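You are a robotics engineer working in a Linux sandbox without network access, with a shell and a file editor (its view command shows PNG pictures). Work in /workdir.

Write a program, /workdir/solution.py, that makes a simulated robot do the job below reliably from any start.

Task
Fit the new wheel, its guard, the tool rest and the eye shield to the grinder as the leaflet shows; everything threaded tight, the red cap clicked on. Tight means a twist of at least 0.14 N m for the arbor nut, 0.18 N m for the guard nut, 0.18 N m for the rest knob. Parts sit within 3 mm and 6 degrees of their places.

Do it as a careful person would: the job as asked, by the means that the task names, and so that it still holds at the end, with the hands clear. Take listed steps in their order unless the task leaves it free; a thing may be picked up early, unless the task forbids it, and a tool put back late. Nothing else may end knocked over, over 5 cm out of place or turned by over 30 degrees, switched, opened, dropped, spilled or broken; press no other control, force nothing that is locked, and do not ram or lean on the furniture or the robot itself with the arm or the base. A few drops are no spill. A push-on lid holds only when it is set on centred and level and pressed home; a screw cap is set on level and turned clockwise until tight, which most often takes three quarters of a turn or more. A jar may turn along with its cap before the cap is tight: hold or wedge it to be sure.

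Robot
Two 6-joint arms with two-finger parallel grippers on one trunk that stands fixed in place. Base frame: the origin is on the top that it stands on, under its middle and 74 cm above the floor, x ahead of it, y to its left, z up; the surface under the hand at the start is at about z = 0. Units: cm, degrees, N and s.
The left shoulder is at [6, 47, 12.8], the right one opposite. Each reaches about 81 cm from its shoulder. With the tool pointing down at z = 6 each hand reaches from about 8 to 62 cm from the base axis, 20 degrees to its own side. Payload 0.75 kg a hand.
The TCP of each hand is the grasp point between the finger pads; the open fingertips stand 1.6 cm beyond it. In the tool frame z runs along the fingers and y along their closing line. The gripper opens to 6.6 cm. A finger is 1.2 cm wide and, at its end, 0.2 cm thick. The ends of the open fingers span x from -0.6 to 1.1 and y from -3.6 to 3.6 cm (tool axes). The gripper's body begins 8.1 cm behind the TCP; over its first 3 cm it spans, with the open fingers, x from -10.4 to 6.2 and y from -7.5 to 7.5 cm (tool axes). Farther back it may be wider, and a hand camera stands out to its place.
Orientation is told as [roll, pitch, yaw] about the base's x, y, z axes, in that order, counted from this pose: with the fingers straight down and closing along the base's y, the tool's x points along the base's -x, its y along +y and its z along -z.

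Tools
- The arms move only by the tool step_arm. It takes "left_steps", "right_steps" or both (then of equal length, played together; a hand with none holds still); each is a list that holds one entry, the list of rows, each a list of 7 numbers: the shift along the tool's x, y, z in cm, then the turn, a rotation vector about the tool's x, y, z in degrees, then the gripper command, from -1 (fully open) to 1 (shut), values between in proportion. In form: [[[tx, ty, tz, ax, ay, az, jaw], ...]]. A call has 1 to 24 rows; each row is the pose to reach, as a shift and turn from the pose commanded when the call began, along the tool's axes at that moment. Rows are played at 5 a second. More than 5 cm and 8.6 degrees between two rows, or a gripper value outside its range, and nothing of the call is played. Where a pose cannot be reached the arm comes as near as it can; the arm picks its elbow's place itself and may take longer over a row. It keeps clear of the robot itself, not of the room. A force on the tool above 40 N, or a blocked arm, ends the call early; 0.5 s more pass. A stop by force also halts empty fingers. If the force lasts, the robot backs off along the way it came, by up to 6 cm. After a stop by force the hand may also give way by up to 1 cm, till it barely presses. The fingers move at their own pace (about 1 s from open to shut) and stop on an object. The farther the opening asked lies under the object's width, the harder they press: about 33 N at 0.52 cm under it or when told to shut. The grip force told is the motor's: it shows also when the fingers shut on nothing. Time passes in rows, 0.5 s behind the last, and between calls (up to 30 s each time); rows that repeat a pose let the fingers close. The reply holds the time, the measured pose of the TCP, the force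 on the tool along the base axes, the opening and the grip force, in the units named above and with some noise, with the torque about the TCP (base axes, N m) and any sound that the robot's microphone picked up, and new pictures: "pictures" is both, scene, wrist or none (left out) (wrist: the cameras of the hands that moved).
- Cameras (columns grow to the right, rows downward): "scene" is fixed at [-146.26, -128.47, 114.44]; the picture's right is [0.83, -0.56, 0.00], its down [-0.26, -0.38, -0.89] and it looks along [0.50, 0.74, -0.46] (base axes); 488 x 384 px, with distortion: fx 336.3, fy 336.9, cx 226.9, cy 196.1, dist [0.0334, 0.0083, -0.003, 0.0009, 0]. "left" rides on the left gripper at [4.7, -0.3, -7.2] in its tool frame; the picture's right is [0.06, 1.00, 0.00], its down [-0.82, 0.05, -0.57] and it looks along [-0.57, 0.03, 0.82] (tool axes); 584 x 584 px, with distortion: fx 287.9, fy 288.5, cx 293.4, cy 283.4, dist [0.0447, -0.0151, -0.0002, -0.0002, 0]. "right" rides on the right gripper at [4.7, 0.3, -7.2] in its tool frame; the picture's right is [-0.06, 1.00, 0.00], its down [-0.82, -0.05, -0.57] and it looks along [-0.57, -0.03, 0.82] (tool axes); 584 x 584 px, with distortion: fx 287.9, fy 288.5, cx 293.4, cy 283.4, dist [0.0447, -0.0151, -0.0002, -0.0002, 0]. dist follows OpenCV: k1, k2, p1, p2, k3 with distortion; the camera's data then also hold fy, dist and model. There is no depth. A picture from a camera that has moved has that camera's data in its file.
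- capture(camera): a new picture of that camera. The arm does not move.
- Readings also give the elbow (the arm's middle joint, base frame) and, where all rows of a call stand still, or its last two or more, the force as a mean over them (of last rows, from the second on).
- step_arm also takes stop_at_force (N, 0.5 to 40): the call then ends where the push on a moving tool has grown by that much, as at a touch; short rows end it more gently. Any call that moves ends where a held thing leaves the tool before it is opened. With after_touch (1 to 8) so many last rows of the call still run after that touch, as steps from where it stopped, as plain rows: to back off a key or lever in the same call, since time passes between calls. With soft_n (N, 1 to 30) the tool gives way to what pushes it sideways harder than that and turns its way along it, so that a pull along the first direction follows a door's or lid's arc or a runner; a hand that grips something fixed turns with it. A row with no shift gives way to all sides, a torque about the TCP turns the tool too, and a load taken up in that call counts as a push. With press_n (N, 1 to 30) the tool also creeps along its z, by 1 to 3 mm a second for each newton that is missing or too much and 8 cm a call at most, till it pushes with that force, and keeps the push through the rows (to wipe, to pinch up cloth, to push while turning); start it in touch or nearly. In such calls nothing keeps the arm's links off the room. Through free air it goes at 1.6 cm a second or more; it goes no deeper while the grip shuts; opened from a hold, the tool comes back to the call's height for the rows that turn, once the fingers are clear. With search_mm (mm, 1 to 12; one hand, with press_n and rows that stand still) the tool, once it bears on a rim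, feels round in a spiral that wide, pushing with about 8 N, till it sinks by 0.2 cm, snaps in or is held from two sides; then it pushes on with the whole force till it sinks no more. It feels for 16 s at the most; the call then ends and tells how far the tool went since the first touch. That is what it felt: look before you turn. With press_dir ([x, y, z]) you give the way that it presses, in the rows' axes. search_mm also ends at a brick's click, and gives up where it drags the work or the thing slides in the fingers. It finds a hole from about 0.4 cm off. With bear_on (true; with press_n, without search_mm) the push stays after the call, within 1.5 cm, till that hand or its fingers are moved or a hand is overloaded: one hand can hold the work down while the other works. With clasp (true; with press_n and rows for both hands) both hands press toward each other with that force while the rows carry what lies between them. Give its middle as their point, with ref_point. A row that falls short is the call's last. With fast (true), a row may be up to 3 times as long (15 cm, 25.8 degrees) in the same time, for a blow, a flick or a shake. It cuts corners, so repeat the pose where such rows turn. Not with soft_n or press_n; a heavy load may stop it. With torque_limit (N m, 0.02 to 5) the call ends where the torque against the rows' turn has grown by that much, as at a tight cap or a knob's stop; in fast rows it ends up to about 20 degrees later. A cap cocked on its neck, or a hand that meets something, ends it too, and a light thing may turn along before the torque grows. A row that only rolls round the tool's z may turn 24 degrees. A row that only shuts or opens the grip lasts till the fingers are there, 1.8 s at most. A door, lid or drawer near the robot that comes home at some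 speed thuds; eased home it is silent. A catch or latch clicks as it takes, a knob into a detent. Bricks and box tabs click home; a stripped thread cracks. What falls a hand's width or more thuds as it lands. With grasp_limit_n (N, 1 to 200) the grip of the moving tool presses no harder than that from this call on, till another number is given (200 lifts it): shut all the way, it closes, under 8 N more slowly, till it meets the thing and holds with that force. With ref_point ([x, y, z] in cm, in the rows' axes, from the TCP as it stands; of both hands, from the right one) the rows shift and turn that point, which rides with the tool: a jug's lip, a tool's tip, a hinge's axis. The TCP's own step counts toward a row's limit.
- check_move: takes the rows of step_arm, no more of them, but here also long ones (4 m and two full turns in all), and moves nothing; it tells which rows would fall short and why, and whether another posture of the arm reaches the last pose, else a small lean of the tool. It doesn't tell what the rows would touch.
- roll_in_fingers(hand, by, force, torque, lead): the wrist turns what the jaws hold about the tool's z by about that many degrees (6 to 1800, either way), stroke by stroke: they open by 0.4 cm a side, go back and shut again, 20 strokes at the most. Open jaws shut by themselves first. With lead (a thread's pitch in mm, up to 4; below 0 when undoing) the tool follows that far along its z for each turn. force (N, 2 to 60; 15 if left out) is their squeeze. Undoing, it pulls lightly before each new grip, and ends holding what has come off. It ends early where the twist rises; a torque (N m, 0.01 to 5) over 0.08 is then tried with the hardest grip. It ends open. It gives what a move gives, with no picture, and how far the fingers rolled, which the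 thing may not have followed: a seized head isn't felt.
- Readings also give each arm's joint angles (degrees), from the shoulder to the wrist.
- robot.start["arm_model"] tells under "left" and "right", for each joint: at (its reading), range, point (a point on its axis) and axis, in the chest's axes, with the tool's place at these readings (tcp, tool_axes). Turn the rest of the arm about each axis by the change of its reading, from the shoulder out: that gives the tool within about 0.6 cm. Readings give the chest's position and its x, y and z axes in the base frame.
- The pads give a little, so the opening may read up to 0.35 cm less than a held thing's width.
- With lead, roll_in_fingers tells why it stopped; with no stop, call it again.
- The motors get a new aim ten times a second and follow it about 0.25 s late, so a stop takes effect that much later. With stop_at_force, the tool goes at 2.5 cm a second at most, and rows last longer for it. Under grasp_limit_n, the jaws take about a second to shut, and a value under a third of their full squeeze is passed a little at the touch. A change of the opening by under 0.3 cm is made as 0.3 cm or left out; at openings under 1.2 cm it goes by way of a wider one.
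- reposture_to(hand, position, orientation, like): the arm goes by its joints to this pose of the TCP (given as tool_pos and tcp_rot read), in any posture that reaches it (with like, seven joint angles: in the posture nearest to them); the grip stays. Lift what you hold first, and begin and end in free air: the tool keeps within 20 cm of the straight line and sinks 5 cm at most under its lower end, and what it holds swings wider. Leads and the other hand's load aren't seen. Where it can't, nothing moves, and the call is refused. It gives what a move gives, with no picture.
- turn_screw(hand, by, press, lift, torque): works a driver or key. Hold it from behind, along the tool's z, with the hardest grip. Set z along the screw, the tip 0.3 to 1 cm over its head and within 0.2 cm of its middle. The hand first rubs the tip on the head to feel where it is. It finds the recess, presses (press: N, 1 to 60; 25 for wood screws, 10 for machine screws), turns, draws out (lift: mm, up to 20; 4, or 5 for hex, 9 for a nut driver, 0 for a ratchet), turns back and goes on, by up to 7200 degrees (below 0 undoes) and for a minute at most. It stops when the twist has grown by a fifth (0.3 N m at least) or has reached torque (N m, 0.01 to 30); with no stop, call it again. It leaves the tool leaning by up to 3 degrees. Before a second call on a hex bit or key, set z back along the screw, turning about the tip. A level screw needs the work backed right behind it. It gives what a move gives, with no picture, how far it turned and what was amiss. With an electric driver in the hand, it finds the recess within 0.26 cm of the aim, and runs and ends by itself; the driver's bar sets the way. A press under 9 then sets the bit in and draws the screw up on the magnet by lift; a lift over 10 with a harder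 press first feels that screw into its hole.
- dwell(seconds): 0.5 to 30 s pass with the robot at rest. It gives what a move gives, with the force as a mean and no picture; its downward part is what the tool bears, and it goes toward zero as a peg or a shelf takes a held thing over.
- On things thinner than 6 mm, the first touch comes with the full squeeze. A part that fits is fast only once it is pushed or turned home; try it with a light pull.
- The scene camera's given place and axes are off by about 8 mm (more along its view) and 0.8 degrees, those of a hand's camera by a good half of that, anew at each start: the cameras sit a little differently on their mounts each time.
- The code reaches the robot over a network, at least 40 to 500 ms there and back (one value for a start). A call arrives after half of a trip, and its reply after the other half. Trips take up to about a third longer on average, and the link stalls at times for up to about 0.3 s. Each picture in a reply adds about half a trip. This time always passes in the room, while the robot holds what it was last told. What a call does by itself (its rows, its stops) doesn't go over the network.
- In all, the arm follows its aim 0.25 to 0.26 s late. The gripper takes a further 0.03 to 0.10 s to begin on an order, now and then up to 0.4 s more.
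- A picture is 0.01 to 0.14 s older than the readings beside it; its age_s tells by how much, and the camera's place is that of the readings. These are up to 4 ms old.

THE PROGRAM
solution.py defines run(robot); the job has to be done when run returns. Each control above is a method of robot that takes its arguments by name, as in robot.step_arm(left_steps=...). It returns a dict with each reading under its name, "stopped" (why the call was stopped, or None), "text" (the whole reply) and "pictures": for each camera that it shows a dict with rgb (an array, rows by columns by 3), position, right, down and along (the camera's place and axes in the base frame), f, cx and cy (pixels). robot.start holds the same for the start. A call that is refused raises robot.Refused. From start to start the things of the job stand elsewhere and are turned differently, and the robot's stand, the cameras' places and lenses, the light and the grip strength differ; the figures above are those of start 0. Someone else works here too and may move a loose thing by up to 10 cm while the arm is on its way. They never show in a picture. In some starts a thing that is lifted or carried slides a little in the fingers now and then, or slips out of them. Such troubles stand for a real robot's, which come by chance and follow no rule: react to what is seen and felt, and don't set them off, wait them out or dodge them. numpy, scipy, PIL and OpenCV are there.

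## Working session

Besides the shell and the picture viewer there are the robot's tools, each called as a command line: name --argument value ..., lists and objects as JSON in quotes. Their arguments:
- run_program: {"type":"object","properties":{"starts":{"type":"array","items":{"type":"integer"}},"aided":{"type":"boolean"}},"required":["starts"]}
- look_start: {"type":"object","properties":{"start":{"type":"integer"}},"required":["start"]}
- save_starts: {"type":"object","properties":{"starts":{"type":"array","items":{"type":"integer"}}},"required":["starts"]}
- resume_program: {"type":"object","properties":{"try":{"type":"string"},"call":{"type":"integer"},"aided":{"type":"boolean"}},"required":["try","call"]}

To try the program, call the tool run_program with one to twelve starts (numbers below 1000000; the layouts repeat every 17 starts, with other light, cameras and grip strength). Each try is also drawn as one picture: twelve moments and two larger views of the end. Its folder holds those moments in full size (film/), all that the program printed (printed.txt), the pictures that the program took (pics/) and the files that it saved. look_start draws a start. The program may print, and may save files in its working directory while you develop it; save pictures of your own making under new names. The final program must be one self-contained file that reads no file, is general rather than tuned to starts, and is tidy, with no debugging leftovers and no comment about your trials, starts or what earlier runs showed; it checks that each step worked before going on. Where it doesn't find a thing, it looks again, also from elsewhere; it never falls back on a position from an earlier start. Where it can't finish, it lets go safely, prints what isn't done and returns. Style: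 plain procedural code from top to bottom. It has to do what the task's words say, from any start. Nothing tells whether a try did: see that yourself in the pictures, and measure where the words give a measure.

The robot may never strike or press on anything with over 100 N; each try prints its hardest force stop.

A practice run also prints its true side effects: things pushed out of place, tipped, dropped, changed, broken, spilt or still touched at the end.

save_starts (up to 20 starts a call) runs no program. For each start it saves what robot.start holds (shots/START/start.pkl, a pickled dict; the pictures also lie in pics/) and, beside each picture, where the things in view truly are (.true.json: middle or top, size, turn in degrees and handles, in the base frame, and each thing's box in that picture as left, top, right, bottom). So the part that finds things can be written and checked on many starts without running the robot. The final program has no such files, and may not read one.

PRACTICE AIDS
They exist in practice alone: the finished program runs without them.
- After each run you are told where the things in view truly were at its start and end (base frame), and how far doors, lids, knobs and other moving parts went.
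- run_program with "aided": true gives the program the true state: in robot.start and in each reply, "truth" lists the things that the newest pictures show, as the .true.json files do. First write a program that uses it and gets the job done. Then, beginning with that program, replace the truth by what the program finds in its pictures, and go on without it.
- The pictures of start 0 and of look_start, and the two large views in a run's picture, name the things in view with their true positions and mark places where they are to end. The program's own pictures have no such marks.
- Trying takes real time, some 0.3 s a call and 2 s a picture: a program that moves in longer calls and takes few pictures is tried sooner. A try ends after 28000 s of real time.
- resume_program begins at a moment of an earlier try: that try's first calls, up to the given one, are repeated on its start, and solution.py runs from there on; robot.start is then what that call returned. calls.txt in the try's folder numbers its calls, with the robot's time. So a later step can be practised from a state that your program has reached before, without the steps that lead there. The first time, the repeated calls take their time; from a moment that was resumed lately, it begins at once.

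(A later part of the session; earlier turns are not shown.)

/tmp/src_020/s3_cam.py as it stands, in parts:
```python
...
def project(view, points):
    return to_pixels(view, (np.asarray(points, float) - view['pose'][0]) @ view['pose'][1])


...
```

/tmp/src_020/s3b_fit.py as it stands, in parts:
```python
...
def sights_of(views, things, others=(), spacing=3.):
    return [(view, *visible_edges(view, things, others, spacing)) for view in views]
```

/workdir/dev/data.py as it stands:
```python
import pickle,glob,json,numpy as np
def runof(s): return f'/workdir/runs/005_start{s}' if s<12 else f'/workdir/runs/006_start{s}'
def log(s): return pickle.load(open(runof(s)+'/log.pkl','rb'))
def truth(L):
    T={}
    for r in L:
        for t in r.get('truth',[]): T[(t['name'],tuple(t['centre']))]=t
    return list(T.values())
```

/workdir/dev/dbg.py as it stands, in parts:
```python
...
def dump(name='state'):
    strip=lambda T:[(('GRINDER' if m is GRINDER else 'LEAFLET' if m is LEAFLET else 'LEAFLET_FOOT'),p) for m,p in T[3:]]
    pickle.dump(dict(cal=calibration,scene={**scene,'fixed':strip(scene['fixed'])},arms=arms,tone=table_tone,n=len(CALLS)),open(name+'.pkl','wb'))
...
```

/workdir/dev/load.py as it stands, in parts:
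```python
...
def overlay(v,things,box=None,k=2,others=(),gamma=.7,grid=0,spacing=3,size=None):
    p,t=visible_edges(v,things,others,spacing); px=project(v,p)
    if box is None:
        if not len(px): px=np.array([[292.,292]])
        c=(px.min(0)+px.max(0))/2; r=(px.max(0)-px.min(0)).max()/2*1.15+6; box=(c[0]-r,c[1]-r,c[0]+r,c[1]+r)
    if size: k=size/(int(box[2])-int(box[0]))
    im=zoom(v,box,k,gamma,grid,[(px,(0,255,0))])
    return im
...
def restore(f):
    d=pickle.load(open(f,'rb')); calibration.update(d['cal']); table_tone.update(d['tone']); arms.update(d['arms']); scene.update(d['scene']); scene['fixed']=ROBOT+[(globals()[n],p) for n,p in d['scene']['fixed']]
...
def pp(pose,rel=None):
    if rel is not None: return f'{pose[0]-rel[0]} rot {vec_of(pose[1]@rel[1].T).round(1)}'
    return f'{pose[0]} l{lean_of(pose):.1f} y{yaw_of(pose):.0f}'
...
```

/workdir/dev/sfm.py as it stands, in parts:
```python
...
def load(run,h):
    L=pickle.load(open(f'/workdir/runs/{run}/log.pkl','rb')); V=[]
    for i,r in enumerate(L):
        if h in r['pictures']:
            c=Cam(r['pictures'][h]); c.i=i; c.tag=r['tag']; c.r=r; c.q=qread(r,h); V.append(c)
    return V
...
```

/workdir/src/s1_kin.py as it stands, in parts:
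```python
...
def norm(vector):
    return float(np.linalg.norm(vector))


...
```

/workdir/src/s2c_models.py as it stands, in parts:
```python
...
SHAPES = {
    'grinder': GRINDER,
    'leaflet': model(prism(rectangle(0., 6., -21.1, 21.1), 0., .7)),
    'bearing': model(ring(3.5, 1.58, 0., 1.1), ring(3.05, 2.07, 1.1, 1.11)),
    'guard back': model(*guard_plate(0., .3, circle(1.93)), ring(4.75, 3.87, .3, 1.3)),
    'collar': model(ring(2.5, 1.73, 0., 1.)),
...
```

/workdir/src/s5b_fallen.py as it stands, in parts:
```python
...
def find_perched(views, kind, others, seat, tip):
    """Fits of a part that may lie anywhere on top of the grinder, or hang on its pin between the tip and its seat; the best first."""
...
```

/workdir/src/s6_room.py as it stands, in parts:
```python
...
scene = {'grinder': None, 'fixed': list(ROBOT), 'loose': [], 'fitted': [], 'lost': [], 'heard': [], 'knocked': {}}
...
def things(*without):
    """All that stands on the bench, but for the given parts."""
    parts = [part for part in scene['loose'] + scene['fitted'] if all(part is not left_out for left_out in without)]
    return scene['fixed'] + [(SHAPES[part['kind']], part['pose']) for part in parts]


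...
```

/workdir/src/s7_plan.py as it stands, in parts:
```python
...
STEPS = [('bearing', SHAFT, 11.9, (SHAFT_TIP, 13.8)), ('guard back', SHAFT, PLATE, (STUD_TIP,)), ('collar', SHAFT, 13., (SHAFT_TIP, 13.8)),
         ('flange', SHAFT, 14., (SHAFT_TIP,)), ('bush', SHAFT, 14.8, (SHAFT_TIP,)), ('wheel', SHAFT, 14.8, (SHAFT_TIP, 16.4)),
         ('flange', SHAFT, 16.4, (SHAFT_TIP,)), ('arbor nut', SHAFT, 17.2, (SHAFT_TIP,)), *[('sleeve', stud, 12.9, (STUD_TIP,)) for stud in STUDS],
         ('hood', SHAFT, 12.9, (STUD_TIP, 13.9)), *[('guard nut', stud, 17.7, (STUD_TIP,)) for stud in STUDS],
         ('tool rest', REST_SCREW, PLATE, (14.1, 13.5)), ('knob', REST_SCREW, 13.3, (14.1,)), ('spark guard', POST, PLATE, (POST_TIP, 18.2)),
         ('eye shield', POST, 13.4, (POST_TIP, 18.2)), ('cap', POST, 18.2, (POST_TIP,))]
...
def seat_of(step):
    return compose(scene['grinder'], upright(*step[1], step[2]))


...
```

```bash
cd /workdir; cat dev/load.py; cat dev/dbg.py; cat src/s8_survey.py; ls runs | tail -20
```

```text
import sys,glob,pickle,time
sys.path.insert(0,'/workdir/dev')
for _f in sorted(glob.glob('/workdir/src/[st]*.py')): exec(compile(open(_f).read(),_f,'exec'))
np.set_printoptions(precision=2,suppress=True,linewidth=200)
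from data import log as loadlog, runof
from mont import mont
TRUTH=pickle.load(open('/workdir/dev/truth.pkl','rb'))
def views_of(L,tags=None):
    V=[]; last=None
    for i,r in enumerate(L):
        if 'left_joint angles' in r: last=r
        for h in HANDS:
            if h in r['pictures'] and (tags is None or r['tag'] in tags):
                v=make_view(h,read_joints(last,h),float(last[h+'_gripper_width']),r['pictures'][h]); v['tag']=r['tag']; v['i']=i; V.append(v)
    return V
def bgr(v): return v['rgb'][...,::-1].copy()
def usecal(s): calibration.update(pickle.load(open(f'/workdir/dev/cal{s}.pkl','rb')))
def zoom(v,box,k,gamma=.6,grid=20,draw=None):
    im=bgr(v) if isinstance(v,dict) else v
    x0,y0,x1,y1=[int(b) for b in box]
    im=cv2.warpAffine(im,np.float32([[k,0,-x0*k+(k-1)/2],[0,k,-y0*k+(k-1)/2]]),(int((x1-x0)*k),int((y1-y0)*k)),flags=cv2.INTER_CUBIC)
    im=(255*(im/255.)**gamma).astype(np.uint8)
    f=lambda p:(np.asarray(p,float)-[x0,y0])*k+(k-1)/2
    if grid:
        for x in range(-(-x0//grid)*grid,x1,grid):
            for y in range(-(-y0//grid)*grid,y1,grid): cv2.circle(im,tuple(int(round(c)) for c in f((x,y))),1,(0,255,0),-1)
            cv2.putText(im,str(x),(int(f((x,0))[0])-12,10),0,.35,(0,255,0),1)
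        for y in range(-(-y0//grid)*grid,y1,grid): cv2.putText(im,str(y),(0,int(f((0,y))[1])+4),0,.35,(0,255,0),1)
    for pts,col in draw or []:
        for p in f(np.reshape(pts,(-1,2))):
            if 0<=p[0]<im.shape[1]-1 and 0<=p[1]<im.shape[0]-1: cv2.circle(im,(int(p[0]*16),int(p[1]*16)),10,col,-1,cv2.LINE_AA,4)
    return im
def tri(obs):
    A=np.zeros((3,3)); b=np.zeros(3)
    for v,uv in obs:
        d=v['pose'][1]@local_rays(v,[uv])[0]; d/=norm(d); P=np.eye(3)-np.outer(d,d); A+=P; b+=P@v['pose'][0]
    X=np.linalg.solve(A,b); return X,np.array([norm(project(v,X)-uv) for v,uv in obs]).round(1)
def overlay(v,things,box=None,k=2,others=(),gamma=.7,grid=0,spacing=3,size=None):
    p,t=visible_edges(v,things,others,spacing); px=project(v,p)
    if box is None:
        if not len(px): px=np.array([[292.,292]])
        c=(px.min(0)+px.max(0))/2; r=(px.max(0)-px.min(0)).max()/2*1.15+6; box=(c[0]-r,c[1]-r,c[0]+r,c[1]+r)
    if size: k=size/(int(box[2])-int(box[0]))
    im=zoom(v,box,k,gamma,grid,[(px,(0,255,0))])
    return im
def parfit(build,p0,views,free=None,viewspread=None,iters=(3,2,1.5,1.5,1.5),sd=.15,others=()):
    """build(p)->things; fits dict p (keys in free) with optional per-view camera corrections"""
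    p=dict(p0); keys=list(free or p)
    def allpts(p): 
        T=build(p); return np.vstack([o+m['edges'][:,:3]@R.T for m,(o,R) in T]),T
    from scipy.spatial import cKDTree
    for reach in iters:
        P,T=allpts(p); D=[]
        for k in keys:
            for e in (1e-5,-1e-5,1e-7):
                Q,_=allpts({**p,k:p[k]+e})
                if Q.shape==P.shape: D.append((Q-P)/e); break
            else: D.append(np.zeros_like(P)); print('topology',k)
        D=np.stack(D,-1); tree=cKDTree(P); n=len(keys); N=n+6*len(views); rows=[]
        for i,v in enumerate(views):
            pts,tg=visible_edges(v,T,others,2.5)
            if not len(pts): continue
            px,nr=edge_normals(v,pts,tg); S=np.einsum('ni,nik->nk',nr,pixel_slopes(v,pts,v['pose'][0])); J=np.zeros((len(pts),N))
            J[:,:n]=np.einsum('ni,nik->nk',S[:,:3],D[tree.query(pts)[1]]); J[:,n+6*i:n+6*i+6]=-S
            rows.append((J,*edge_peaks(v,px,nr,reach+1)))
        J,O,W=[np.vstack(c) for c in zip(*rows)]
        pri=np.r_[[sd*(20 if k.startswith(('yaw','a_')) else 1) for k in keys],np.tile(viewspread if viewspread is not None else [1e-4]*6,len(views))]
        so=np.r_[np.zeros(n),np.concatenate([pose_error(v['pose'],v.setdefault('pose0',v['pose'])) for v in views])]; x=np.zeros(N)
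        for blur in np.maximum(np.array([.6,.6,.45,.45,.35,.35])*reach,.6):
            m=O-(J@x)[:,None]; sh=W*np.exp(-.5*(m/blur)**2); ag=sh.max(1).mean(); sh/=sh.sum(1,keepdims=True)+.25
            A=J.T@(J*sh.sum(1)[:,None])/(2*blur)**2+np.diag(1/pri**2); x+=np.linalg.solve(A,J.T@(sh*m).sum(1)/(2*blur)**2-(so+x)/pri**2)
        for i,k in enumerate(keys): p[k]+=x[i]
        for i,v in enumerate(views): v['pose']=moved(v['pose'],x[n+6*i:n+6*i+6])
    s=np.sqrt(np.diag(np.linalg.inv(A)))
    print('agree',round(ag,3),' '.join(f'{k}={p[k]:.2f}'+(f'(?{s[i]:.2f})' if s[i]>.04 and not k.startswith(('yaw','a_')) else '') for i,k in enumerate(keys)))
    return p
NAME={'guard back':'guard back','shaft collar':'collar','wheel flange':'flange','wheel bush':'bush','new grinding wheel':'wheel','guard sleeve':'sleeve','guard hood':'hood','tool rest':'tool rest','spark guard':'spark guard','eye shield':'eye shield','arbor nut':'arbor nut','guard nut':'guard nut','peg board':'peg board','post cap':'cap','rest knob':'knob','motor bearing':'bearing','wheel block':'block'}
def true_parts(T):
    out=[]
    for t in T:
        n=NAME.get(t['name'])
        if n:
            m=SHAPES[n]; R=rot_z(t['yaw']+90); c=(m['low']+m['high'])/2
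            out.append((n,(np.array([*(np.array(t['centre'])-R@c)[:2],t['foot_top_z'][0]]),R)))
    return out
import os
ALIGN=pickle.load(open('/workdir/dev/align.pkl','rb')) if os.path.exists('/workdir/dev/align.pkl') else {}
GP=pickle.load(open('/workdir/dev/gp.pkl','rb')); LP=pickle.load(open('/workdir/dev/lp.pkl','rb'))
def aligned(s): return [(n,compose(ALIGN[s],p)) for n,p in true_parts(TRUTH[s])]
import json
def restore(f):
    d=pickle.load(open(f,'rb')); calibration.update(d['cal']); table_tone.update(d['tone']); arms.update(d['arms']); scene.update(d['scene']); scene['fixed']=ROBOT+[(globals()[n],p) for n,p in d['scene']['fixed']]
def picview(run,name,reply):
    j=json.load(open(f'/workdir/runs/{run}/pics/{name}.json')); j['rgb']=cv2.imread(f'/workdir/runs/{run}/pics/{name}.png')[...,::-1].copy(); h=name.split('_')[1]
    return make_view(h,read_joints(reply,h),float(reply[h+'_gripper_width']),j)
def say(*a): print(*a)
def keepviews(*a,**k): pass
def shots(*a,**k): pass
def truth(*a): return ''
def forces(*a): return ''
LADDER=False; CALLS=[]
def pp(pose,rel=None):
    if rel is not None: return f'{pose[0]-rel[0]} rot {vec_of(pose[1]@rel[1].T).round(1)}'
    return f'{pose[0]} l{lean_of(pose):.1f} y{yaw_of(pose):.0f}'
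def searched(*a): pass


import pickle,time,os
np.set_printoptions(precision=2,suppress=True,linewidth=200)
OUT=open('out.txt','w'); CALLS=[]; T0=time.time()
def say(*a): print(len(CALLS),*a,file=OUT,flush=True)
class Spy:
    def __init__(s,r): s.r=r; s.start=r.start; s.Refused=r.Refused; s.last=r.start
    def __getattr__(s,n):
        f=getattr(s.r,n)
        def g(**k):
            r=f(**k); CALLS.append((n,{a:b for a,b in k.items() if not a.endswith('_steps')},[h for h in HANDS if h+'_steps' in k],{h:arms[h]['command'] for h in HANDS},{a:b for a,b in r.items() if a not in('pictures','text')}))
            if 'time' in r and n!='capture': s.last=r
            odd={a:r[a] for a in r if not a.startswith(('left_','right_','chest')) and 'joints allow' not in a and a not in('text','truth','pictures','time','stops so far') and r[a] is not None}
            if odd and n!='capture': say('  !',n,odd.get('stopped') or odd)
            return r
        return g
def dump(name='state'):
    strip=lambda T:[(('GRINDER' if m is GRINDER else 'LEAFLET' if m is LEAFLET else 'LEAFLET_FOOT'),p) for m,p in T[3:]]
    pickle.dump(dict(cal=calibration,scene={**scene,'fixed':strip(scene['fixed'])},arms=arms,tone=table_tone,n=len(CALLS)),open(name+'.pkl','wb'))
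def restore(f):
    d=pickle.load(open(f,'rb')); calibration.update(d['cal']); table_tone.update(d['tone']); [arms[h].update(d['arms'][h]) for h in HANDS]; scene.update(d['scene']); scene['fixed']=ROBOT+[(globals()[n],p) for n,p in d['scene']['fixed']]
def savecalls(): pickle.dump(CALLS,open('calls.pkl','wb'))
def shot(name,view,T,others=(),k=1.5):
    im=cv2.resize(view['rgb'][...,::-1],None,fx=k,fy=k,interpolation=cv2.INTER_CUBIC); im=(255*(im/255.)**.75).astype(np.uint8)
    for t,col in T:
        for p in (project(view,visible_edges(view,t,[x for u,_ in T if u is not t for x in u]+list(others))[0])+.5)*k-.5: cv2.circle(im,(int(p[0]*16),int(p[1]*16)),8,col,-1,cv2.LINE_AA,4)
    cv2.imwrite(name+'.jpg',im[::-1,::-1],[1,88])
def keepviews(name,views,**k): pickle.dump(dict(views=views,**k),open(name+'.pkl','wb'))
NAME={'guard back':'guard back','shaft collar':'collar','wheel flange':'flange','wheel bush':'bush','new grinding wheel':'wheel','guard sleeve':'sleeve','guard hood':'hood','tool rest':'tool rest','spark guard':'spark guard','eye shield':'eye shield','arbor nut':'arbor nut','guard nut':'guard nut','peg board':'peg board','post cap':'cap','rest knob':'knob','motor bearing':'bearing','wheel block':'block'}
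def pp(pose,rel=None):
    if rel is not None: return f"{pose[0]-rel[0]} rot {vec_of(pose[1]@rel[1].T).round(1)}"
    return f"{pose[0]} l{lean_of(pose):.1f} y{yaw_of(pose):.0f}"
def truth(kind,near=None):
    T=[t for t in (CALLS[-1][4].get('truth') or []) if NAME.get(t['name'])==kind]
    if near is not None: T=sorted(T,key=lambda t:norm(np.array(t['centre'])-near))[:1]
    return 'true '+' '.join(f"{t['centre'][:2]} z{t['foot_top_z'][0]} y{t['yaw']:.0f} t{t['tilt']}" for t in T)
def forces(h):
    r=[c[4] for c in CALLS if 'time' in c[4] and h+'_wrist_force' in c[4]][-1]; return f"F {np.array(r[h+'_wrist_force'])} T {np.array(r[h+'_ft_torque'])} w {r[h+'_gripper_width']} g {r[h+'_finger_force']}"
def shots(name,views,hand,thing=None):
    thing=thing or (SHAPES[arms[hand]['part']['kind']],held_pose(hand))
    keepviews(f'{name}{len(CALLS):03d}',views,pose=thing[1],arms=arms,cal=calibration,fitted=scene['fitted'],grinder=scene['grinder'],kind=[k for k in SHAPES if SHAPES[k] is thing[0]][0])

def started(robot):
    W=list(WANTED); [W.remove(p['kind']) for p in scene['loose'] if p['kind'] in W]; say('missing',W,round(time.time()-T0))
    dump()
def finished(i): say('STEP',i,STEPS[i][0],round(time.time()-T0)); dump(f'after{i}'); savecalls()
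def searched(kind,spot,views,found,expected):
    say('search',kind,spot,len(views),[(round(float(s),2),pp(p)) for s,p in found[:3]],truth(kind,found[0][1][0] if found else spot))
    keepviews(f'search{len(CALLS):03d}',views,kind=kind,spot=spot,found=found[:3],expected=expected,truth=[t for c in CALLS[-6:] for t in c[4].get('truth') or [] if NAME.get(t['name'])==kind]); dump(f'scene{len(CALLS):03d}')


# ----------------------------------------------------------------------------- looking the bench over

# Poses of the left hand (place, azimuth, tilt) and its opening; the right hand mirrors them half a round later.
SURVEY = [((44., 22., 27.), -80., 20., OPEN), ((35., 14., 27.), -45., 15., OPEN), ((30., 18., 28.), 10., 10., 0.), ((18., 14., 28.), -70., 5., OPEN),
          ((14., 22., 28.), 0., 0., OPEN), ((18., 26., 28.), -130., 5., OPEN), ((30., 34., 29.), -75., 10., 0.), ((30., 36., 29.), 55., 10., 3.3),
          ((30., 47., 31.), 0., 0., OPEN), ((20., 66., 28.), 35., -5., OPEN), ((42., 58., 29.), 20., 5., OPEN), ((42., 36., 29.), -10., 0., OPEN)]
PARKED = (24., 44., 31.), -10., 0.
WANTED = [step[0] for step in STEPS] + ['peg board']
# Places that the grinder, the arms' feet or distance may keep from the survey.
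CORNERS = [(55., 0.), (6., 22.), (6., -22.), (54., -30.), (54., 30.), (20., -64.), (42., -62.), (26., 48.)]


def sided(hand, place, azimuth, tilt):
    side = 1. if hand == 'left' else -1.
    return np.array(place) * (1., side, 1.), tool_axes(side * azimuth, tilt)


def survey(robot):
    views = []
    for index in range(len(SURVEY)):
        commands = {}
        for hand, stop in (('left', SURVEY[index]), ('right', SURVEY[index - 6])):
            arms[hand]['asked'] = stop[3]
            commands[hand] = commands_for(hand, paced(hand, [joints(hand), inverse(hand, sided(hand, *stop[:3]))]))
            commands[hand] += commands[hand][-1:]
        reply = play(robot, commands, pictures='wrist')
        views += [look(robot, hand, reply) for hand in HANDS]
    return views


def find_grinder(views):
    masks, found = [clear_pixels(view, ROBOT) for view in views], [(.38, None)]
    for pose in proposals(views, masks, 'grinder', upright(0., 0.), BENCH_LOW + (20., 0.), BENCH_HIGH, 8):
        near = best_views(views, (GRINDER, pose), [], 6)
        found.append(fit_standing(near, 'grinder', pose, [])[::-1])
    return max(found, key=lambda entry: entry[0])[1]


def learn_scene(views):
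    """Finds what stands on the bench. Returns whether the grinder is among it."""
    keepviews('survey', views)  # DBG
    learn_table_tone(views)
    scene['grinder'] = find_grinder(views)
    if scene['grinder'] is None:
        return False
    scene['fixed'] = ROBOT + [(GRINDER, scene['grinder'])]
    board = find_leaflet(views, [clear_pixels(view, things()) for view in views], things())
    if board is not None:
        scene['fixed'] += [(LEAFLET, board), (LEAFLET_FOOT, upright(*board[0][:2], 0., yaw_of(board)))]
    scene['loose'] = find_parts(views, WANTED, things())
    return True


def park(robot, hand):
    pose = sided(hand, *PARKED)
    if not arms[hand]['part']:
        arms[hand]['asked'] = OPEN
    return norm(tool_pose(hand)[0] - pose[0]) < 4 or travel(robot, hand, pose) is not None


def viewpoints(hand, target, tilts, distances):
    """Tool poses within reach from which the hand's camera looks at the target: (strain, azimuth, tilt, distance, pose, the camera's place)."""
    mount = camera_mount(hand, calibration[hand])
    for azimuth, tilt, distance in ((a, t, d) for a in np.arange(-180., 180., 15.) for t in tilts for d in distances):
        axes = tool_axes(azimuth, tilt)
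        eye = target - distance * axes @ mount[1][:, 2]
        pose = eye - axes @ mount[0], axes
        if strain(hand, pose) < math.inf:
            yield strain(hand, pose), azimuth, tilt, distance, pose, eye


def look_around(robot, spot, close=False, height=1.):
    """Views from up to three sides: of the table round a spot, or close ones of what lies there, also at a height."""
    target, views, taken = np.r_[spot[:2], height], [], []
    patch = target + level_grid((-8., -8.), (8.1, 8.1), 4., 0.).reshape(-1, 3) * (.15 if close else 1.)
    distances = (26., 30.) if height > 1. else (17., 22., 30.) if close else (30., 38.)
    options = [(cost / 4 + distance / (12 if close else 30) + abs(tilt - (5. if close else -10.)) / 40 + 3 * hidden_by(things(), patch, eye).mean(), azimuth, hand, pose)
               for hand in HANDS for cost, azimuth, tilt, distance, pose, eye in viewpoints(hand, target, (-10., 5., 20.), distances)]
    for _, azimuth, hand, pose in sorted(options, key=lambda option: option[0]):
        if len(views) < 3 and all(abs(wrap(azimuth - before)) > 50 for before in taken) and clearance(hand_balls(OPEN, 3), [pose], things())[0] > 1.7:
            taken.append(azimuth)
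            park(robot, other(hand))
            arms[hand]['asked'] = OPEN
            reply = travel(robot, hand, pose, still=2, pictures='wrist')
            views += [look(robot, hand, reply)] if reply else []
    return views


def middle_of(kind, pose):
    return pose[0] + pose[1] @ weight_centre(SHAPES[kind])


def look_closely(robot, kind, score, pose, expected):
    """Looks at what seems to be a part from close by, to tell how it lies. Returns whether it is the part."""
    if kind not in WIDE or score < .62:
        spot = middle_of(kind, pose)
        scene['loose'].append({'kind': kind, 'pose': pose})
        views = look_around(robot, spot, kind not in WIDE)
        scene['loose'].pop()
        found = find_fallen(views, kind, things(), spot[:2] - 7., spot[:2] + 7., expected)
        searched(kind, spot, views, found, expected)  # DBG
        score, pose = found[0] if found and (found[0][0] > FOUND or score < .68) else (score, pose)
    if score > FOUND:
        scene['loose'].append({'kind': kind, 'pose': pose, 'checked': True})
    return score > FOUND


def likeliest(kind, found, count):
    """The best of the fits, one for each place."""
    chosen = []
    for score, pose in found:
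        if score > .36 and all(norm(middle_of(kind, pose) - middle_of(kind, before)) > 5. for _, before in chosen):
            chosen.append((score, pose))
    return chosen[:count]


def search_near(robot, kind, expected):
    """Looks for a part round the pose in which it was last. Returns whether it is found."""
    views = look_around(robot, expected[0])
    found = find_fallen(views, kind, things(), expected[0][:2] - 22., expected[0][:2] + 22., expected)
    searched(kind, expected[0], views, found, expected)  # DBG
    return any(look_closely(robot, kind, score, pose, expected) for score, pose in likeliest(kind, found, 2))


def search_bench(robot, kind):
    """Looks the whole bench over again for a part, then closely at what resembles it and into the corners. Returns whether it is found."""
    if not all([park(robot, hand) for hand in HANDS]):
        return False
    views = survey(robot)
    found = find_fallen(views, kind, things(), BENCH_LOW, BENCH_HIGH, upright(0., 0.))
    searched(kind, np.zeros(3), views, found, upright(0., 0.))  # DBG
    return (any(look_closely(robot, kind, score, pose, upright(0., 0.)) for score, pose in likeliest(kind, found, 3))
            or any(search_near(robot, kind, upright(*spot)) for spot in CORNERS))
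019_start2
019_start3
019_start4
019_start5
019_start6
019_start7
019_start8
019_start9
020_start0
020_start1
020_start11
020_start12
020_start13
020_start14
020_start15
020_start16
020_start3
020_start4
020_start7
020_start8
```

```bash
cd /workdir; cat src/s3_cam.py src/s3b_fit.py src/s5_find.py
```

```text
# ----------------------------------------------------------------------------- pictures

def make_view(hand, q, opening, picture):
    """A hand camera's picture with its lens, the arm's state and the camera's true pose."""
    view = {'hand': hand, 'q': q, 'opening': opening, 'rgb': np.asarray(picture['rgb'], np.uint8),
            'focal': np.array([picture['f'], picture.get('fy', picture['f'])], float),
            'centre': np.array([picture['cx'], picture['cy']], float),
            'dist': np.array(picture.get('dist', np.zeros(5)), float)}
    pose_view(view)
    return view


def pose_view(view):
    view['tool'] = true_tool(view['hand'], view['q'])
    view['pose'] = true_camera(view['hand'], view['q'])


def to_pixels(view, local):
    """Pixels of points given in the camera's frame; points behind it land far outside the picture."""
    depth = np.maximum(local[..., 2], .3)
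    x, y = np.clip(local[..., 0] / depth, -1.6, 1.6), np.clip(local[..., 1] / depth, -1.6, 1.6)
    k1, k2, p1, p2, k3 = view['dist']
    r2 = np.minimum(x * x + y * y, 2.3)
    gain = 1 + r2 * (k1 + r2 * (k2 + r2 * k3))
    pixels = np.stack([x * gain + 2 * p1 * x * y + p2 * (r2 + 2 * x * x), y * gain + p1 * (r2 + 2 * y * y) + 2 * p2 * x * y], -1)
    return np.where(local[..., 2:] > .3, pixels * view['focal'] + view['centre'], -999.)


def project(view, points):
    return to_pixels(view, (np.asarray(points, float) - view['pose'][0]) @ view['pose'][1])


def local_rays(view, pixels):
    lens = np.array([[view['focal'][0], 0, view['centre'][0]], [0, view['focal'][1], view['centre'][1]], [0, 0, 1.]])
    flat = cv2.undistortPoints(np.asarray(pixels, float).reshape(-1, 1, 2), lens, view['dist']).reshape(-1, 2)
    return np.c_[flat, np.ones(len(flat))]


def hit_level(camera, rays, height):
    """Where rays of a camera, given in its own frame, meet a level plane."""
    rays = rays @ camera[1].T
    return camera[0] + rays * ((height - camera[0][2]) / np.minimum(rays[:, 2], -1e-3))[:, None]


def in_picture(view, pixels, margin=4):
    rows, columns = view['rgb'].shape[:2]
    return ((pixels[..., 0] > margin) & (pixels[..., 0] < columns - 1 - margin)
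            & (pixels[..., 1] > margin) & (pixels[..., 1] < rows - 1 - margin))


def sample(image, pixels, mode=cv2.INTER_LINEAR):
    """Values of an image at a two-dimensional array of pixels."""
    return cv2.remap(image, np.ascontiguousarray(pixels, np.float32), None, mode, borderMode=cv2.BORDER_CONSTANT)


def level_grid(low, high, step, height):
    x, y = np.meshgrid(np.arange(low[0], high[0], step, dtype=np.float32), np.arange(low[1], high[1], step, dtype=np.float32))
    return np.dstack([x, y, np.full_like(x, height)])




# ----------------------------------------------------------------------------- fitting models to edges

# Weighs a change of colour more than one of brightness.
COLOUR_WEIGHTS = np.float32(np.eye(3) * 3 - 2 / 3) / np.float32(math.sqrt(3))


def visible_edges(view, things, others=(), spacing=3., most=2000):
    """Points and tangents of the things' edges that the view should show, some pixels apart."""
    eye, found = view['pose'][0], []
    for shape, (origin, axes) in things:
        edges = shape['edges']
        sight = (eye - origin) @ axes - edges[:, :3]
        first, second = (sight * edges[:, 6:9]).sum(1) > 0, (sight * edges[:, 9:12]).sum(1) > 0
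        edges = edges[np.where(edges[:, 12] > 0, first != second, first | second)]
        points, tangents = origin + edges[:, :3] @ axes.T, edges[:, 3:6] @ axes.T
        pixels = project(view, points)
        length = np.linalg.norm(project(view, points + EDGE_STEP * tangents) - pixels, axis=1) * in_picture(view, pixels)
        keep = np.diff(np.floor(np.cumsum(np.minimum(length, spacing)) / spacing), prepend=0) > 0
        lift = .025 * (edges[keep, 6:9] + edges[keep, 9:12] * (1, 1, 0) + (0, 0, .5)) @ axes.T
        found.append(np.c_[points[keep], tangents[keep], points[keep] + lift])
    found = np.vstack(found)
    found = found[np.linspace(0, len(found) - 1, min(most, len(found))).astype(int)]
    found = found[~behind_fingers(view, found[:, :3])]
    found = found[~hidden_by(list(things) + list(others), found[:, 6:], eye)]
    return found[:, :3], found[:, 3:6]


def edge_normals(view, points, tangents):
    pixels = project(view, points)
    along = project(view, points + .02 * tangents) - pixels
    return pixels, along[:, ::-1] * (1, -1) / (np.linalg.norm(along, axis=1)[:, None] + 1e-9)


def plainness(strength):
    """From the square of a relative change in colour, how plain an edge is, from 0 to 1."""
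    return strength / (strength + .11 ** 2)


def edge_peaks(view, pixels, normals, reach):
    """For each point, the three plainest edges across it: their offsets in pixels and their weights."""
    steps = np.arange(-reach - 1.5, reach + 1.6, .5)
    lines = pixels[:, None] + steps[None, :, None] * normals[:, None]
    beside = normals[:, None, ::-1] * (1, -1)
    colours = sum(sample(view['rgb'], lines + shift * beside).astype(np.float32) for shift in (-1.6, -.55, .55, 1.6)) / 4
    change = (colours[:, 4:] - colours[:, :-4]) @ COLOUR_WEIGHTS
    size = np.sqrt(np.einsum('ijk,ijk->ij', change, change))
    weight = plainness((size / ((colours[:, 4:] + colours[:, :-4]) @ np.full(3, 1 / 6) + 14)) ** 2) * in_picture(view, lines[:, 2:-2], 2)
    before, here, after = size[:, :-2], size[:, 1:-1], size[:, 2:]
    weight = weight[:, 1:-1] * ((here > before) & (here >= after))
    offset = steps[3:-3] + .25 * np.clip((before - after) / np.minimum(before - 2 * here + after, -1e-6), -1, 1)
    best = np.argsort(-weight * np.exp(-(offset / reach) ** 2), axis=1)[:, :3]
    return np.take_along_axis(offset, best, 1), np.take_along_axis(weight, best, 1)


def moved(pose, step):
    """The pose shifted and turned about its own origin."""
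    return pose[0] + step[:3], rot_vec(step[3:]) @ pose[1]


def pixel_slopes(view, points, centre):
    """How the points' pixels move for each of the six steps of a body that turns about centre."""
    pixels = project(view, points)
    shift = np.stack([project(view, points + .01 * unit) - pixels for unit in np.eye(3)], -1) / .01
    return np.concatenate([shift, np.radians(np.cross((points - centre)[:, None], shift))], -1)


def refine(sights, pose, spread, reaches=(4., 2.5, 1.5), prior=None):
    """Pulls a body onto the edges in its pictures.

    sights holds (view, points, tangents) for the body at pose; spread tells how unsure each of its six
    steps from prior is (or, as rows, by which steps it is likely to be off). Returns the pose, how well the edges agree (0 to 1), and the steps' covariance.
    """
    sights = [(view, (points - pose[0]) @ pose[1], tangents @ pose[1]) for view, points, tangents in sights if len(points)]
    ways = np.diag(spread) if np.ndim(spread) == 1 else spread
    prior, stiffness = prior or pose, np.linalg.inv(ways.T @ ways + 1e-8 * np.eye(6))
    if not sights:
        return pose, 0., np.linalg.inv(stiffness)
    for reach in reaches:
        parts = []
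        for view, points, tangents in sights:
            points = pose[0] + points @ pose[1].T
            pixels, normals = edge_normals(view, points, tangents @ pose[1].T)
            parts.append((np.einsum('ni,nik->nk', normals, pixel_slopes(view, points, pose[0])), *edge_peaks(view, pixels, normals, reach + 1)))
        slopes, offsets, weights = [np.vstack(column) for column in zip(*parts)]
        step, so_far = np.zeros(6), pose_error(pose, prior)
        for blur in np.maximum(np.array([.6, .6, .45, .45, .35, .35]) * reach, .6):
            miss = offsets - (slopes @ step)[:, None]
            share = weights * np.exp(-.5 * (miss / blur) ** 2)
            agreement = (weights * np.exp(-.5 * (miss / .9) ** 2)).max(1).mean()
            share /= share.sum(1, keepdims=True) + .25
            normal = slopes.T @ (slopes * share.sum(1)[:, None]) / (2 * blur) ** 2 + stiffness
            step = step + np.linalg.solve(normal, slopes.T @ (share * miss).sum(1) / (2 * blur) ** 2 - stiffness @ (so_far + step))
        pose = moved(pose, step)
    return pose, float(agreement), np.linalg.inv(normal)


def edge_maps(view, low, high, blur):
    """Plainness of edges in eight directions, for a window of the picture."""
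    window = cv2.GaussianBlur(view['rgb'][low[1]:high[1], low[0]:high[0]].astype(np.float32), (0, 0), .8)
    across, down = [cv2.transform(cv2.Sobel(window, -1, *order, scale=.3), COLOUR_WEIGHTS) for order in ((1, 0), (0, 1))]
    total = np.ones((1, 3), np.float32)
    level = (cv2.transform(window, total) / 3 + 14) ** 2
    xx, xy, yy = [cv2.transform(a * b, total) / level for a, b in ((across, across), (across, down), (down, down))]
    maps = [plainness(xx * math.cos(a) ** 2 + xy * math.sin(2 * a) + yy * math.sin(a) ** 2) for a in np.arange(8) * math.pi / 8]
    maps = [np.maximum(maps[k] - .7 * maps[(k + 4) % 8], 0) for k in range(8)]
    return np.stack([cv2.GaussianBlur(layer, (0, 0), blur) for layer in maps])


def edge_scores(sights, pose, steps, blur):
    """Scores many small steps of a body by the edges under its outline."""
    total, count = np.zeros(len(steps)), 0
    for view, points, tangents in sights:
        if len(points) < 4:
            continue
        pixels, normals = edge_normals(view, points, tangents)
        layer = np.round(np.arctan2(normals[:, 1], normals[:, 0]) * 8 / math.pi).astype(int) % 8
        spots = (pixel_slopes(view, points, pose[0]).astype(np.float32) @ steps.T.astype(np.float32) + pixels[..., None].astype(np.float32) + .5).astype(np.int32)
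        columns, rows = np.clip(spots[:, 0], 0, view['rgb'].shape[1] - 1), np.clip(spots[:, 1], 0, view['rgb'].shape[0] - 1)
        low = max(columns.min() - 4, 0), max(rows.min() - 4, 0)
        maps = edge_maps(view, low, (columns.max() + 5, rows.max() + 5), blur)
        total += maps[layer[:, None], rows - low[1], columns - low[0]].sum(0)
        count += len(points)
    return total / max(count, 1)


def search(sights, pose, steps, blur=1.):
    return moved(pose, steps[edge_scores(sights, pose, steps, blur).argmax()])


def home_in(sights, pose, ways):
    """Searches at random, from coarse to fine; the rows of ways are the steps by which the body is likely to be off."""
    chance, best = np.random.default_rng(0), np.zeros((1, len(ways)))
    for blur, width in ((2.5, 1.), (1.8, .4), (1.3, .2), (1., .09)):
        draws = np.repeat(best, 2500 // len(best), 0)
        draws = np.vstack([best, draws + width * chance.normal(size=draws.shape)])
        scores = edge_scores(sights, pose, draws @ ways, blur)
        best = draws[np.argsort(.004 * (draws ** 2).sum(1) - scores / (scores.max() + 1e-9))[:25]]
    return moved(pose, best[0] @ ways)


def step_grid(*axes):
    """All combinations of steps; each axis is (reach, step), or None where the body does not move."""
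    values = [np.arange(-round(a[0] / a[1]), round(a[0] / a[1]) + 1) * a[1] if a else [0.] for a in axes + (None,) * (6 - len(axes))]
    grid = np.stack(np.meshgrid(*values), -1).reshape(-1, 6)
    return grid[np.argsort(np.abs(grid).sum(1), kind='stable')]


def sights_of(views, things, others=(), spacing=3.):
    return [(view, *visible_edges(view, things, others, spacing)) for view in views]


# ----------------------------------------------------------------------------- finding things

# Tones are red-blue and green-purple balances, counted from the table's: the two middles, then their spreads.
TONES = {'grey': (-.3, -.035, .14, .05), 'pale blue': (-.6, 0., .1, .045), 'blue': (-1., -.1, .3, .09), 'yellow': (.65, .27, .35, .11),
         'orange': (.75, -.22, .3, .07), 'red': (.5, -.38, .25, .09), 'pink': (.15, -.22, .3, .1), 'wood': (.28, .03, .09, .04),
         'deep yellow': (1.35, .56, .35, .13), 'deep red': (.95, -.5, .3, .09), 'paper': (-.15, -.02, .12, .05)}
# For each kind: its tones, how often its outline repeats in a turn (0: round), and the height at which it shows best.
LOOKS = {'grinder': (('grey',), 1, 12.5), 'leaflet': (('paper',), 1, .5), 'wheel': (('grey', 'red'), 0, 1.5),
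         'hood': (('pale blue',), 1, 4.7), 'guard back': (('pale blue',), 1, .25), 'peg board': (('wood',), 2, 1.),
         'tool rest': (('orange',), 1, .5), 'eye shield': (('blue',), 1, 4.), 'cap': (('red', 'deep red'), 0, 1.),
         'bush': (('yellow', 'deep yellow'), 0, 1.35), 'guard nut': (('yellow',), 0, 1.4), 'bearing': (('grey', 'pink'), 0, 1.),
         'flange': (('grey',), 0, .6), 'spark guard': (('grey',), 1, .7), 'knob': (('grey',), 4, 2.2),
         'arbor nut': (('grey',), 0, 1.), 'collar': (('grey',), 0, .9), 'sleeve': (('grey',), 0, 4.45), 'block': (('wood',), 0, 2.9)}
STANDS = {'wheel': (3., 0.), 'sleeve': (0., 1.2)}
WIDE = ('wheel', 'hood', 'guard back')
FOUND, LEVEL = .5, 8.
BENCH_LOW, BENCH_HIGH, MAP_STEP = np.array([-6., -84.]), np.array([76., 62.]), .2
table_tone, finger_masks = {}, {}


def balance(colours):
    level = np.log(colours.astype(np.float32) + 6)
    return np.stack([level[..., 0] - level[..., 2], level[..., 1] - (level[..., 0] + level[..., 2]) / 2], -1)


def likeness(view, colours, tones):
    """How much colours have one of the tones, and not the table's, from 0 to 1."""
    off = balance(colours) - table_tone[view['hand']]
    apart = np.min([(((off - np.float32(TONES[tone][:2])) / np.float32(TONES[tone][2:])) ** 2).sum(-1) for tone in tones], 0)
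    return np.exp(-.25 * apart ** 2) * (1 - np.exp(-.25 * ((off / np.float32([.1, .05])) ** 2).sum(-1) ** 2))


def clear_pixels(view, things=()):
    """Mask of the pixels that show neither the hand's fingers nor any of the things."""
    rows, columns = view['rgb'].shape[:2]
    key = view['hand'], round(view['opening'], 1)
    if key not in finger_masks:
        rays = local_rays(view, level_grid((1.5, 1.5), (columns, rows), 4, 0.)[..., :2])
        free = ~behind_fingers(view, view['pose'][0] + 30 * rays @ view['pose'][1].T, .2)
        finger_masks[key] = free.reshape(-1, len(np.arange(1.5, columns, 4))).astype(np.uint8)
    mask = cv2.resize(finger_masks[key], (columns, rows), interpolation=cv2.INTER_NEAREST)
    for shape, (origin, axes) in things:
        for solid in shape['solids']:
            bottom, top = np.split(project(view, origin + corners_of(solid) @ axes.T), 2)
            if min(bottom.min(), top.min()) > -900:
                for polygon in [bottom, top, *np.stack([bottom, top, np.roll(top, 1, 0), np.roll(bottom, 1, 0)], 1)]:
                    cv2.fillPoly(mask, [np.round(polygon).astype(np.int32)], 0)
    return cv2.erode(mask, np.ones((3, 3), np.uint8))


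def learn_table_tone(views):
    for hand in HANDS:
        colours = []
        for view in (view for view in views if view['hand'] == hand):
            pixels = project(view, level_grid((8., -55.), (52., 60.), 1., 0.))
            colours.append(sample(view['rgb'], pixels)[sample(clear_pixels(view), pixels, cv2.INTER_NEAREST) > 0])
        tones = balance(np.vstack(colours))
        counts, edges = np.histogram(tones[:, 0], np.arange(-.5, 1.5, .02))
        commonest = edges[np.convolve(counts, np.ones(5), 'same').argmax()]
        table_tone[hand] = np.median(tones[np.abs(tones[:, 0] - commonest) < .08], 0)


def tone_map(views, masks, tones, height, low, high):
    """For each cell of a level plane, how much it has the tones in the views that see it, and the weight of those views."""
    grid = level_grid(low, high, MAP_STEP, height)
    total, weight = np.zeros(grid.shape[:2], np.float32), np.zeros(grid.shape[:2], np.float32)
    for view, mask in zip(views, masks):
        eye = view['pose'][0]
        first, last = [np.clip((eye[:2] + reach - low) / MAP_STEP, 0, grid.shape[1::-1]).astype(int) for reach in (-46, 46)]
        window = slice(first[1], last[1]), slice(first[0], last[0])
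        if grid[window].size and eye[2] > height + 3:
            coarse = level_grid(*(low + MAP_STEP * (np.array([first, last + 3]) + 1.5)), 4 * MAP_STEP, height)
            pixels = cv2.resize(project(view, coarse).astype(np.float32), None, fx=4, fy=4)[:last[1] - first[1], :last[0] - first[0]]
            seen = sample(mask, pixels, cv2.INTER_NEAREST) > 0
            near = (900 / ((grid[window][seen] - np.float32(eye)) ** 2).sum(-1)) ** 1.5
            total[window][seen] += near * likeness(view, sample(view['rgb'], pixels)[seen], tones)
            weight[window][seen] += near
    return total, weight


def footprint(kind, rest):
    """A height at which a part shows well when it rests in a pose, and the outlines (each with its holes) that it has there."""
    solids, height = SHAPES[kind]['solids'], LOOKS[kind][2]
    if lean_of(rest) < LEVEL:
        return rest[0][2] + height, [solid['loops'] for solid in solids if solid['low'][2] <= height <= solid['high'][2]]
    corners = [rest[0] + corners_of(solid) @ rest[1].T for solid in solids[:1 if kind == 'eye shield' else None]]
    return np.vstack(corners)[:, 2].mean() + .3, [[points[ConvexHull(points[:, :2]).vertices, :2]] for points in corners]


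def stencils_of(outlines, yaw, size):
    """What the outlines fill, and a band around them, as square stencils for the maps."""
    stencils = np.zeros((2, 8 * size + 4, 8 * size + 4), np.uint8)
    for loops in outlines:
        loops = [np.round(turned(loop, yaw) / MAP_STEP * 4 + 4 * size + 1.5).astype(np.int32) for loop in loops]
        cv2.fillPoly(stencils[0], loops, 255)
        cv2.fillPoly(stencils[1], loops[:1], 255)
    inside, whole = [cv2.resize(stencil, (2 * size + 1, 2 * size + 1), interpolation=cv2.INTER_AREA).astype(np.float32) for stencil in stencils]
    around = cv2.dilate(whole, cv2.getStructuringElement(cv2.MORPH_ELLIPSE, (9, 9))) - whole
    return inside / inside.sum(), around / around.sum()


def is_aslant(pose):
    return LEVEL < lean_of(pose) < 180. - LEVEL


def proposals(views, masks, kind, rest, low, high, count):
    """Poses in which the tone map looks like the kind, resting in some way; the likeliest first."""
    (tones, repeats, _), (height, outlines) = LOOKS[kind], footprint(kind, rest)
    size = math.ceil(max(np.linalg.norm(loops[0], axis=1).max() for loops in outlines) / MAP_STEP) + 5
    total, weight = tone_map(views, masks, tones, height, low, high)
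    found, chosen = [], []
    for yaw in np.arange(0., 360., 20.) if is_aslant(rest) else np.arange(0., 360. / repeats, 10.) if 0 < repeats < 3 else (0.,):
        within, without = [cv2.filter2D(total, -1, stencil, borderType=cv2.BORDER_CONSTANT)
                           / (cv2.filter2D(weight, -1, stencil, borderType=cv2.BORDER_CONSTANT) + .1) for stencil in stencils_of(outlines, yaw, size)]
        score = within - .8 * without
        rows, columns = np.nonzero((score >= cv2.dilate(score, np.ones((7, 7), np.uint8))) & (score > .12))
        found += [(score[row, column], *(low + MAP_STEP * np.array([column, row])), yaw) for row, column in zip(rows, columns)]
    for _, x, y, yaw in sorted(found, reverse=True):
        if len(chosen) < count and all(math.hypot(x - other[0], y - other[1]) > 1. or abs(wrap(yaw - other[2])) > 15 for other in chosen):
            chosen.append((x, y, yaw))
    return [compose(upright(x, y, 0., yaw), rest) for x, y, yaw in chosen]


def best_views(views, thing, others, count):
    """The views that show most of the thing, and largest."""
    shape, (origin, axes) = thing
    points = origin + shape['edges'][::len(shape['edges']) // 24, :3] @ axes.T
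    worth = []
    for view in views:
        shown = in_picture(view, project(view, points))
        if shown.any():
            shown[shown] = ~behind_fingers(view, points[shown]) & ~hidden_by(others, points[shown], view['pose'][0])
        worth.append(shown.mean() ** 2 / norm(origin - view['pose'][0]) if shown.mean() > .25 else 0.)
    return [views[i] for i in np.argsort(worth)[::-1][:count] if worth[i] > 0]


def starting_turns(kind, pose):
    """The pose; for the knob, whose turn a rough look doesn't tell, three turns of it."""
    return [(pose[0], pose[1] @ rot_z(angle)) for angle in ((0., -30., 30.) if kind == 'knob' else (0.,))]


def fit_standing(views, kind, pose, others, reach=.5):
    """Fits a thing that has only shifted and turned on the table since it was at pose. Returns its pose and how well its edges agree."""
    shape, turns, fits = SHAPES[kind], LOOKS[kind][1] > 0 or is_aslant(pose), []
    radius = np.abs(shape['edges'][:, :3 if is_aslant(pose) else 2]).max()
    steps = step_grid((reach, .1), (reach, .1), None, None, None, (6. + 20. / radius, 6. / radius) if turns else None)
    for start in starting_turns(kind, pose):
        fit = search(sights_of(views, [(shape, start)], others, 4.), start, steps)
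        fits.append(refine(sights_of(views, [(shape, fit)], others), fit, [.3, .3, 0, 0, 0, 5. * turns], (2.5, 1.5))[:2])
    fit, agreement = max(fits, key=lambda entry: entry[1])
    if kind == 'knob':
        fit = fit[0], fit[1] @ rot_z(-90. * round(yaw_of(compose(invert(pose), fit)) / 90))
    return fit, agreement


def find_leaflet(views, masks, others):
    """The pose of the leaflet's leaning board, or None."""
    found = [(.3, None)]
    for foot in proposals(views, masks, 'leaflet', upright(0., 0.), BENCH_LOW, BENCH_HIGH, 40):
        if foot[0][0] > 25 and abs(yaw_of(foot)) < 50 and len(found) < 8:
            pose = compose(foot, LEAFLET_LEAN)
            near = best_views(views, (LEAFLET, pose), others, 6)
            for steps, blur in ((step_grid((2.5, .5), (4., .5), None, None, None, (7., 1.4)), 3.), (step_grid((.6, .15), (.6, .15), None, None, None, (1.6, .4)), 1.)):
                pose = search(sights_of(near, [(LEAFLET, pose)], others, 12.), pose, steps, blur)
            found.append(refine(sights_of(near, [(LEAFLET, pose)], others, 8.), pose, [.5, .5, .2, 0, .3, 2.])[1::-1])
    return max(found, key=lambda entry: entry[0])[1]


def tone_share(views, kind, pose, others):
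    """How much of what lies just within the thing's outline has its tone."""
    shape, shares = SHAPES[kind], []
    for view in views:
        points, _ = visible_edges(view, [(shape, pose)], others, 5.)
        if len(points) > 3:
            middle = pose[0] + pose[1] @ np.r_[0., 0., (shape['low'][2] + shape['high'][2]) / 2]
            inward = middle - points
            pixels = project(view, points + inward * np.minimum(.25 / np.linalg.norm(inward, axis=1), .5)[:, None])
            shares.append(likeness(view, sample(view['rgb'], pixels[None])[0], LOOKS[kind][0]))
    return float(np.concatenate(shares).mean()) if shares else 0.


def overlap(kind, pose, others, depth=.5):
    shape = SHAPES[kind]
    return distance_to(others, pose[0] + shape['edges'][::7, :3] @ pose[1].T).min() < -depth or any(
        norm((pose[0] - origin)[:2]) < 1. and abs(pose[0][2] - origin[2]) < 2. for _, (origin, _) in others)


def doubt(views, kind, pose, others):
    return min(1., tone_share(views, kind, pose, others) / .3)


def candidates(views, masks, kind, others, low, high, count):
    """Fits of the kind, standing upright, at its likeliest places: (score, kind, pose)."""
    found = []
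    for stand in STANDS.get(kind, (0.,)):
        for pose in proposals(views, masks, kind, upright(0., 0., stand), low, high, 22 if kind == 'eye shield' else count):
            near = best_views(views, (SHAPES[kind], pose), others, 4)
            if near:
                pose, agreement = fit_standing(near, kind, pose, others)
                found.append((agreement * doubt(near, kind, pose, others) * (1 - .15 * (len(near) < min(2, len(views)))), kind, pose))
    return found


def find_parts(views, wanted, others):
    """Looks for the wanted kinds (one entry a piece) among the other things. Returns the parts that it found."""
    parts, others = [], list(others)
    for group in (WIDE, tuple(LOOKS)[5:]):
        masks = [clear_pixels(view, others) for view in views]
        found = [entry for kind in group if kind in wanted for entry in candidates(views, masks, kind, others, BENCH_LOW, BENCH_HIGH, wanted.count(kind) + 7)]
        for score, kind, pose in sorted(found, key=lambda entry: -entry[0]):
            if score > FOUND and sum(part['kind'] == kind for part in parts) < wanted.count(kind) and not overlap(kind, pose, others):
                parts.append({'kind': kind, 'pose': pose})
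                others.append((SHAPES[kind], pose))
                if kind == 'wheel' and pose[0][2] > 1:
                    parts.append({'kind': 'block', 'pose': upright(*pose[0][:2])})
                    others.append((SHAPES['block'], parts[-1]['pose']))
    return parts
```

```bash
cd /workdir; cat > /tmp/t13.py <<'E'
exec(open('/workdir/dev/load.py').read())
f=sorted(glob.glob(f'runs/{sys.argv[1]}/seen*.pkl')); done=set(); ims=[]
for g in f:
    d=pickle.load(open(g,'rb')); restore(f'runs/{sys.argv[1]}/after0.pkl'); scene['fitted']=d['fitted']; scene['loose']=[]
    key=d['kind'],len(d['fitted'])
    if key in done or d['kind'] not in sys.argv[2].split(','): continue
    done.add(key); step=STEPS[len(d['fitted'])]; t=time.time()
    r=find_perched(d['views'],d['kind'],things(),seat_of(step),step[3][0]); 
    far=[(s,p) for s,p in r if norm(p[0]-d['pose'][0])>2.5][:1]
    for s,p in far:
        print(d['kind'],round(s,2),pp(p),[len(x[1]) for x in sights_of(d['views'],[(SHAPES[d['kind']],p)],things(),2.)])
        for v in d['views']:
            c=project(v,p[0]); ims.append(overlay(v,[(SHAPES[d['kind']],p)],box=(c[0]-70,c[1]-70,c[0]+70,c[1]+70),others=things(),size=300))
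pickle.dump(ims,open(f'/tmp/t13_{sys.argv[3]}.pkl','wb'))
E
export OMP_NUM_THREADS=1; (python /tmp/t13.py 020_start12 bearing,flange 0 &  python /tmp/t13.py 020_start12 "arbor nut,sleeve,spark guard" 1; wait); cat dev/mont.py
```

```text
bearing 0.79 [42.28  3.5  17.89] l10.2 y0 [0, 30]
flange 0.14 [30.   -5.31 12.64] l2.8 y0 [35, 275]
flange 0.88 [27.75  9.25 19.89] l72.0 y175 [17, 0]
arbor nut 0.3 [32.05  8.57 17.1 ] l19.0 y-0 [25]
sleeve 0.39 [30.13 -0.86 17.82] l85.9 y141 [37, 0]
sleeve 0.53 [41.41  0.04 12.55] l1.3 y0 [0, 28]
sleeve 0.68 [30.94 10.48 12.92] l0.7 y0 [0, 96]
spark guard 0.52 [39.14  2.15 19.11] l98.5 y-22 [72, 2]
import cv2,sys,numpy as np
def mont(files,out,cols=3,rot=False,scale=1.0,gamma=1.0,crop=None):
    ims=[]
    for f in files:
        im=cv2.imread(f) if isinstance(f,str) else f.copy()
        if crop: im=im[crop[1]:crop[3],crop[0]:crop[2]]
        if rot: im=im[::-1,::-1].copy()
        if gamma!=1: im=(255*(im/255.)**gamma).astype(np.uint8)
        if scale!=1: im=cv2.resize(im,None,fx=scale,fy=scale,interpolation=cv2.INTER_CUBIC if scale>1 else cv2.INTER_AREA)
        im=np.ascontiguousarray(im)
        if isinstance(f,str): cv2.putText(im,f.split('/')[-1][:-4],(3,14),0,0.45,(0,255,255),1)
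        ims.append(im)
    H=max(i.shape[0] for i in ims); W=max(i.shape[1] for i in ims)
    ims=[cv2.copyMakeBorder(i,0,H-i.shape[0],0,W-i.shape[1],0) for i in ims]
    cols=min(cols,len(ims))
    while len(ims)%cols: ims.append(np.zeros_like(ims[0]))
    cv2.imwrite(out,np.vstack([np.hstack(ims[i:i+cols]) for i in range(0,len(ims),cols)]))
if __name__=='__main__':
    import argparse
    a=argparse.ArgumentParser(); a.add_argument('files',nargs='+'); a.add_argument('-o',default='/tmp/m.png'); a.add_argument('-c',type=int,default=3); a.add_argument('-r',action='store_true'); a.add_argument('-s',type=float,default=1); a.add_argument('-g',type=float,default=1); a.add_argument('--crop',type=int,nargs=4)
    a=a.parse_args(); mont(a.files,a.o,a.c,a.r,a.s,a.g,a.crop)
```

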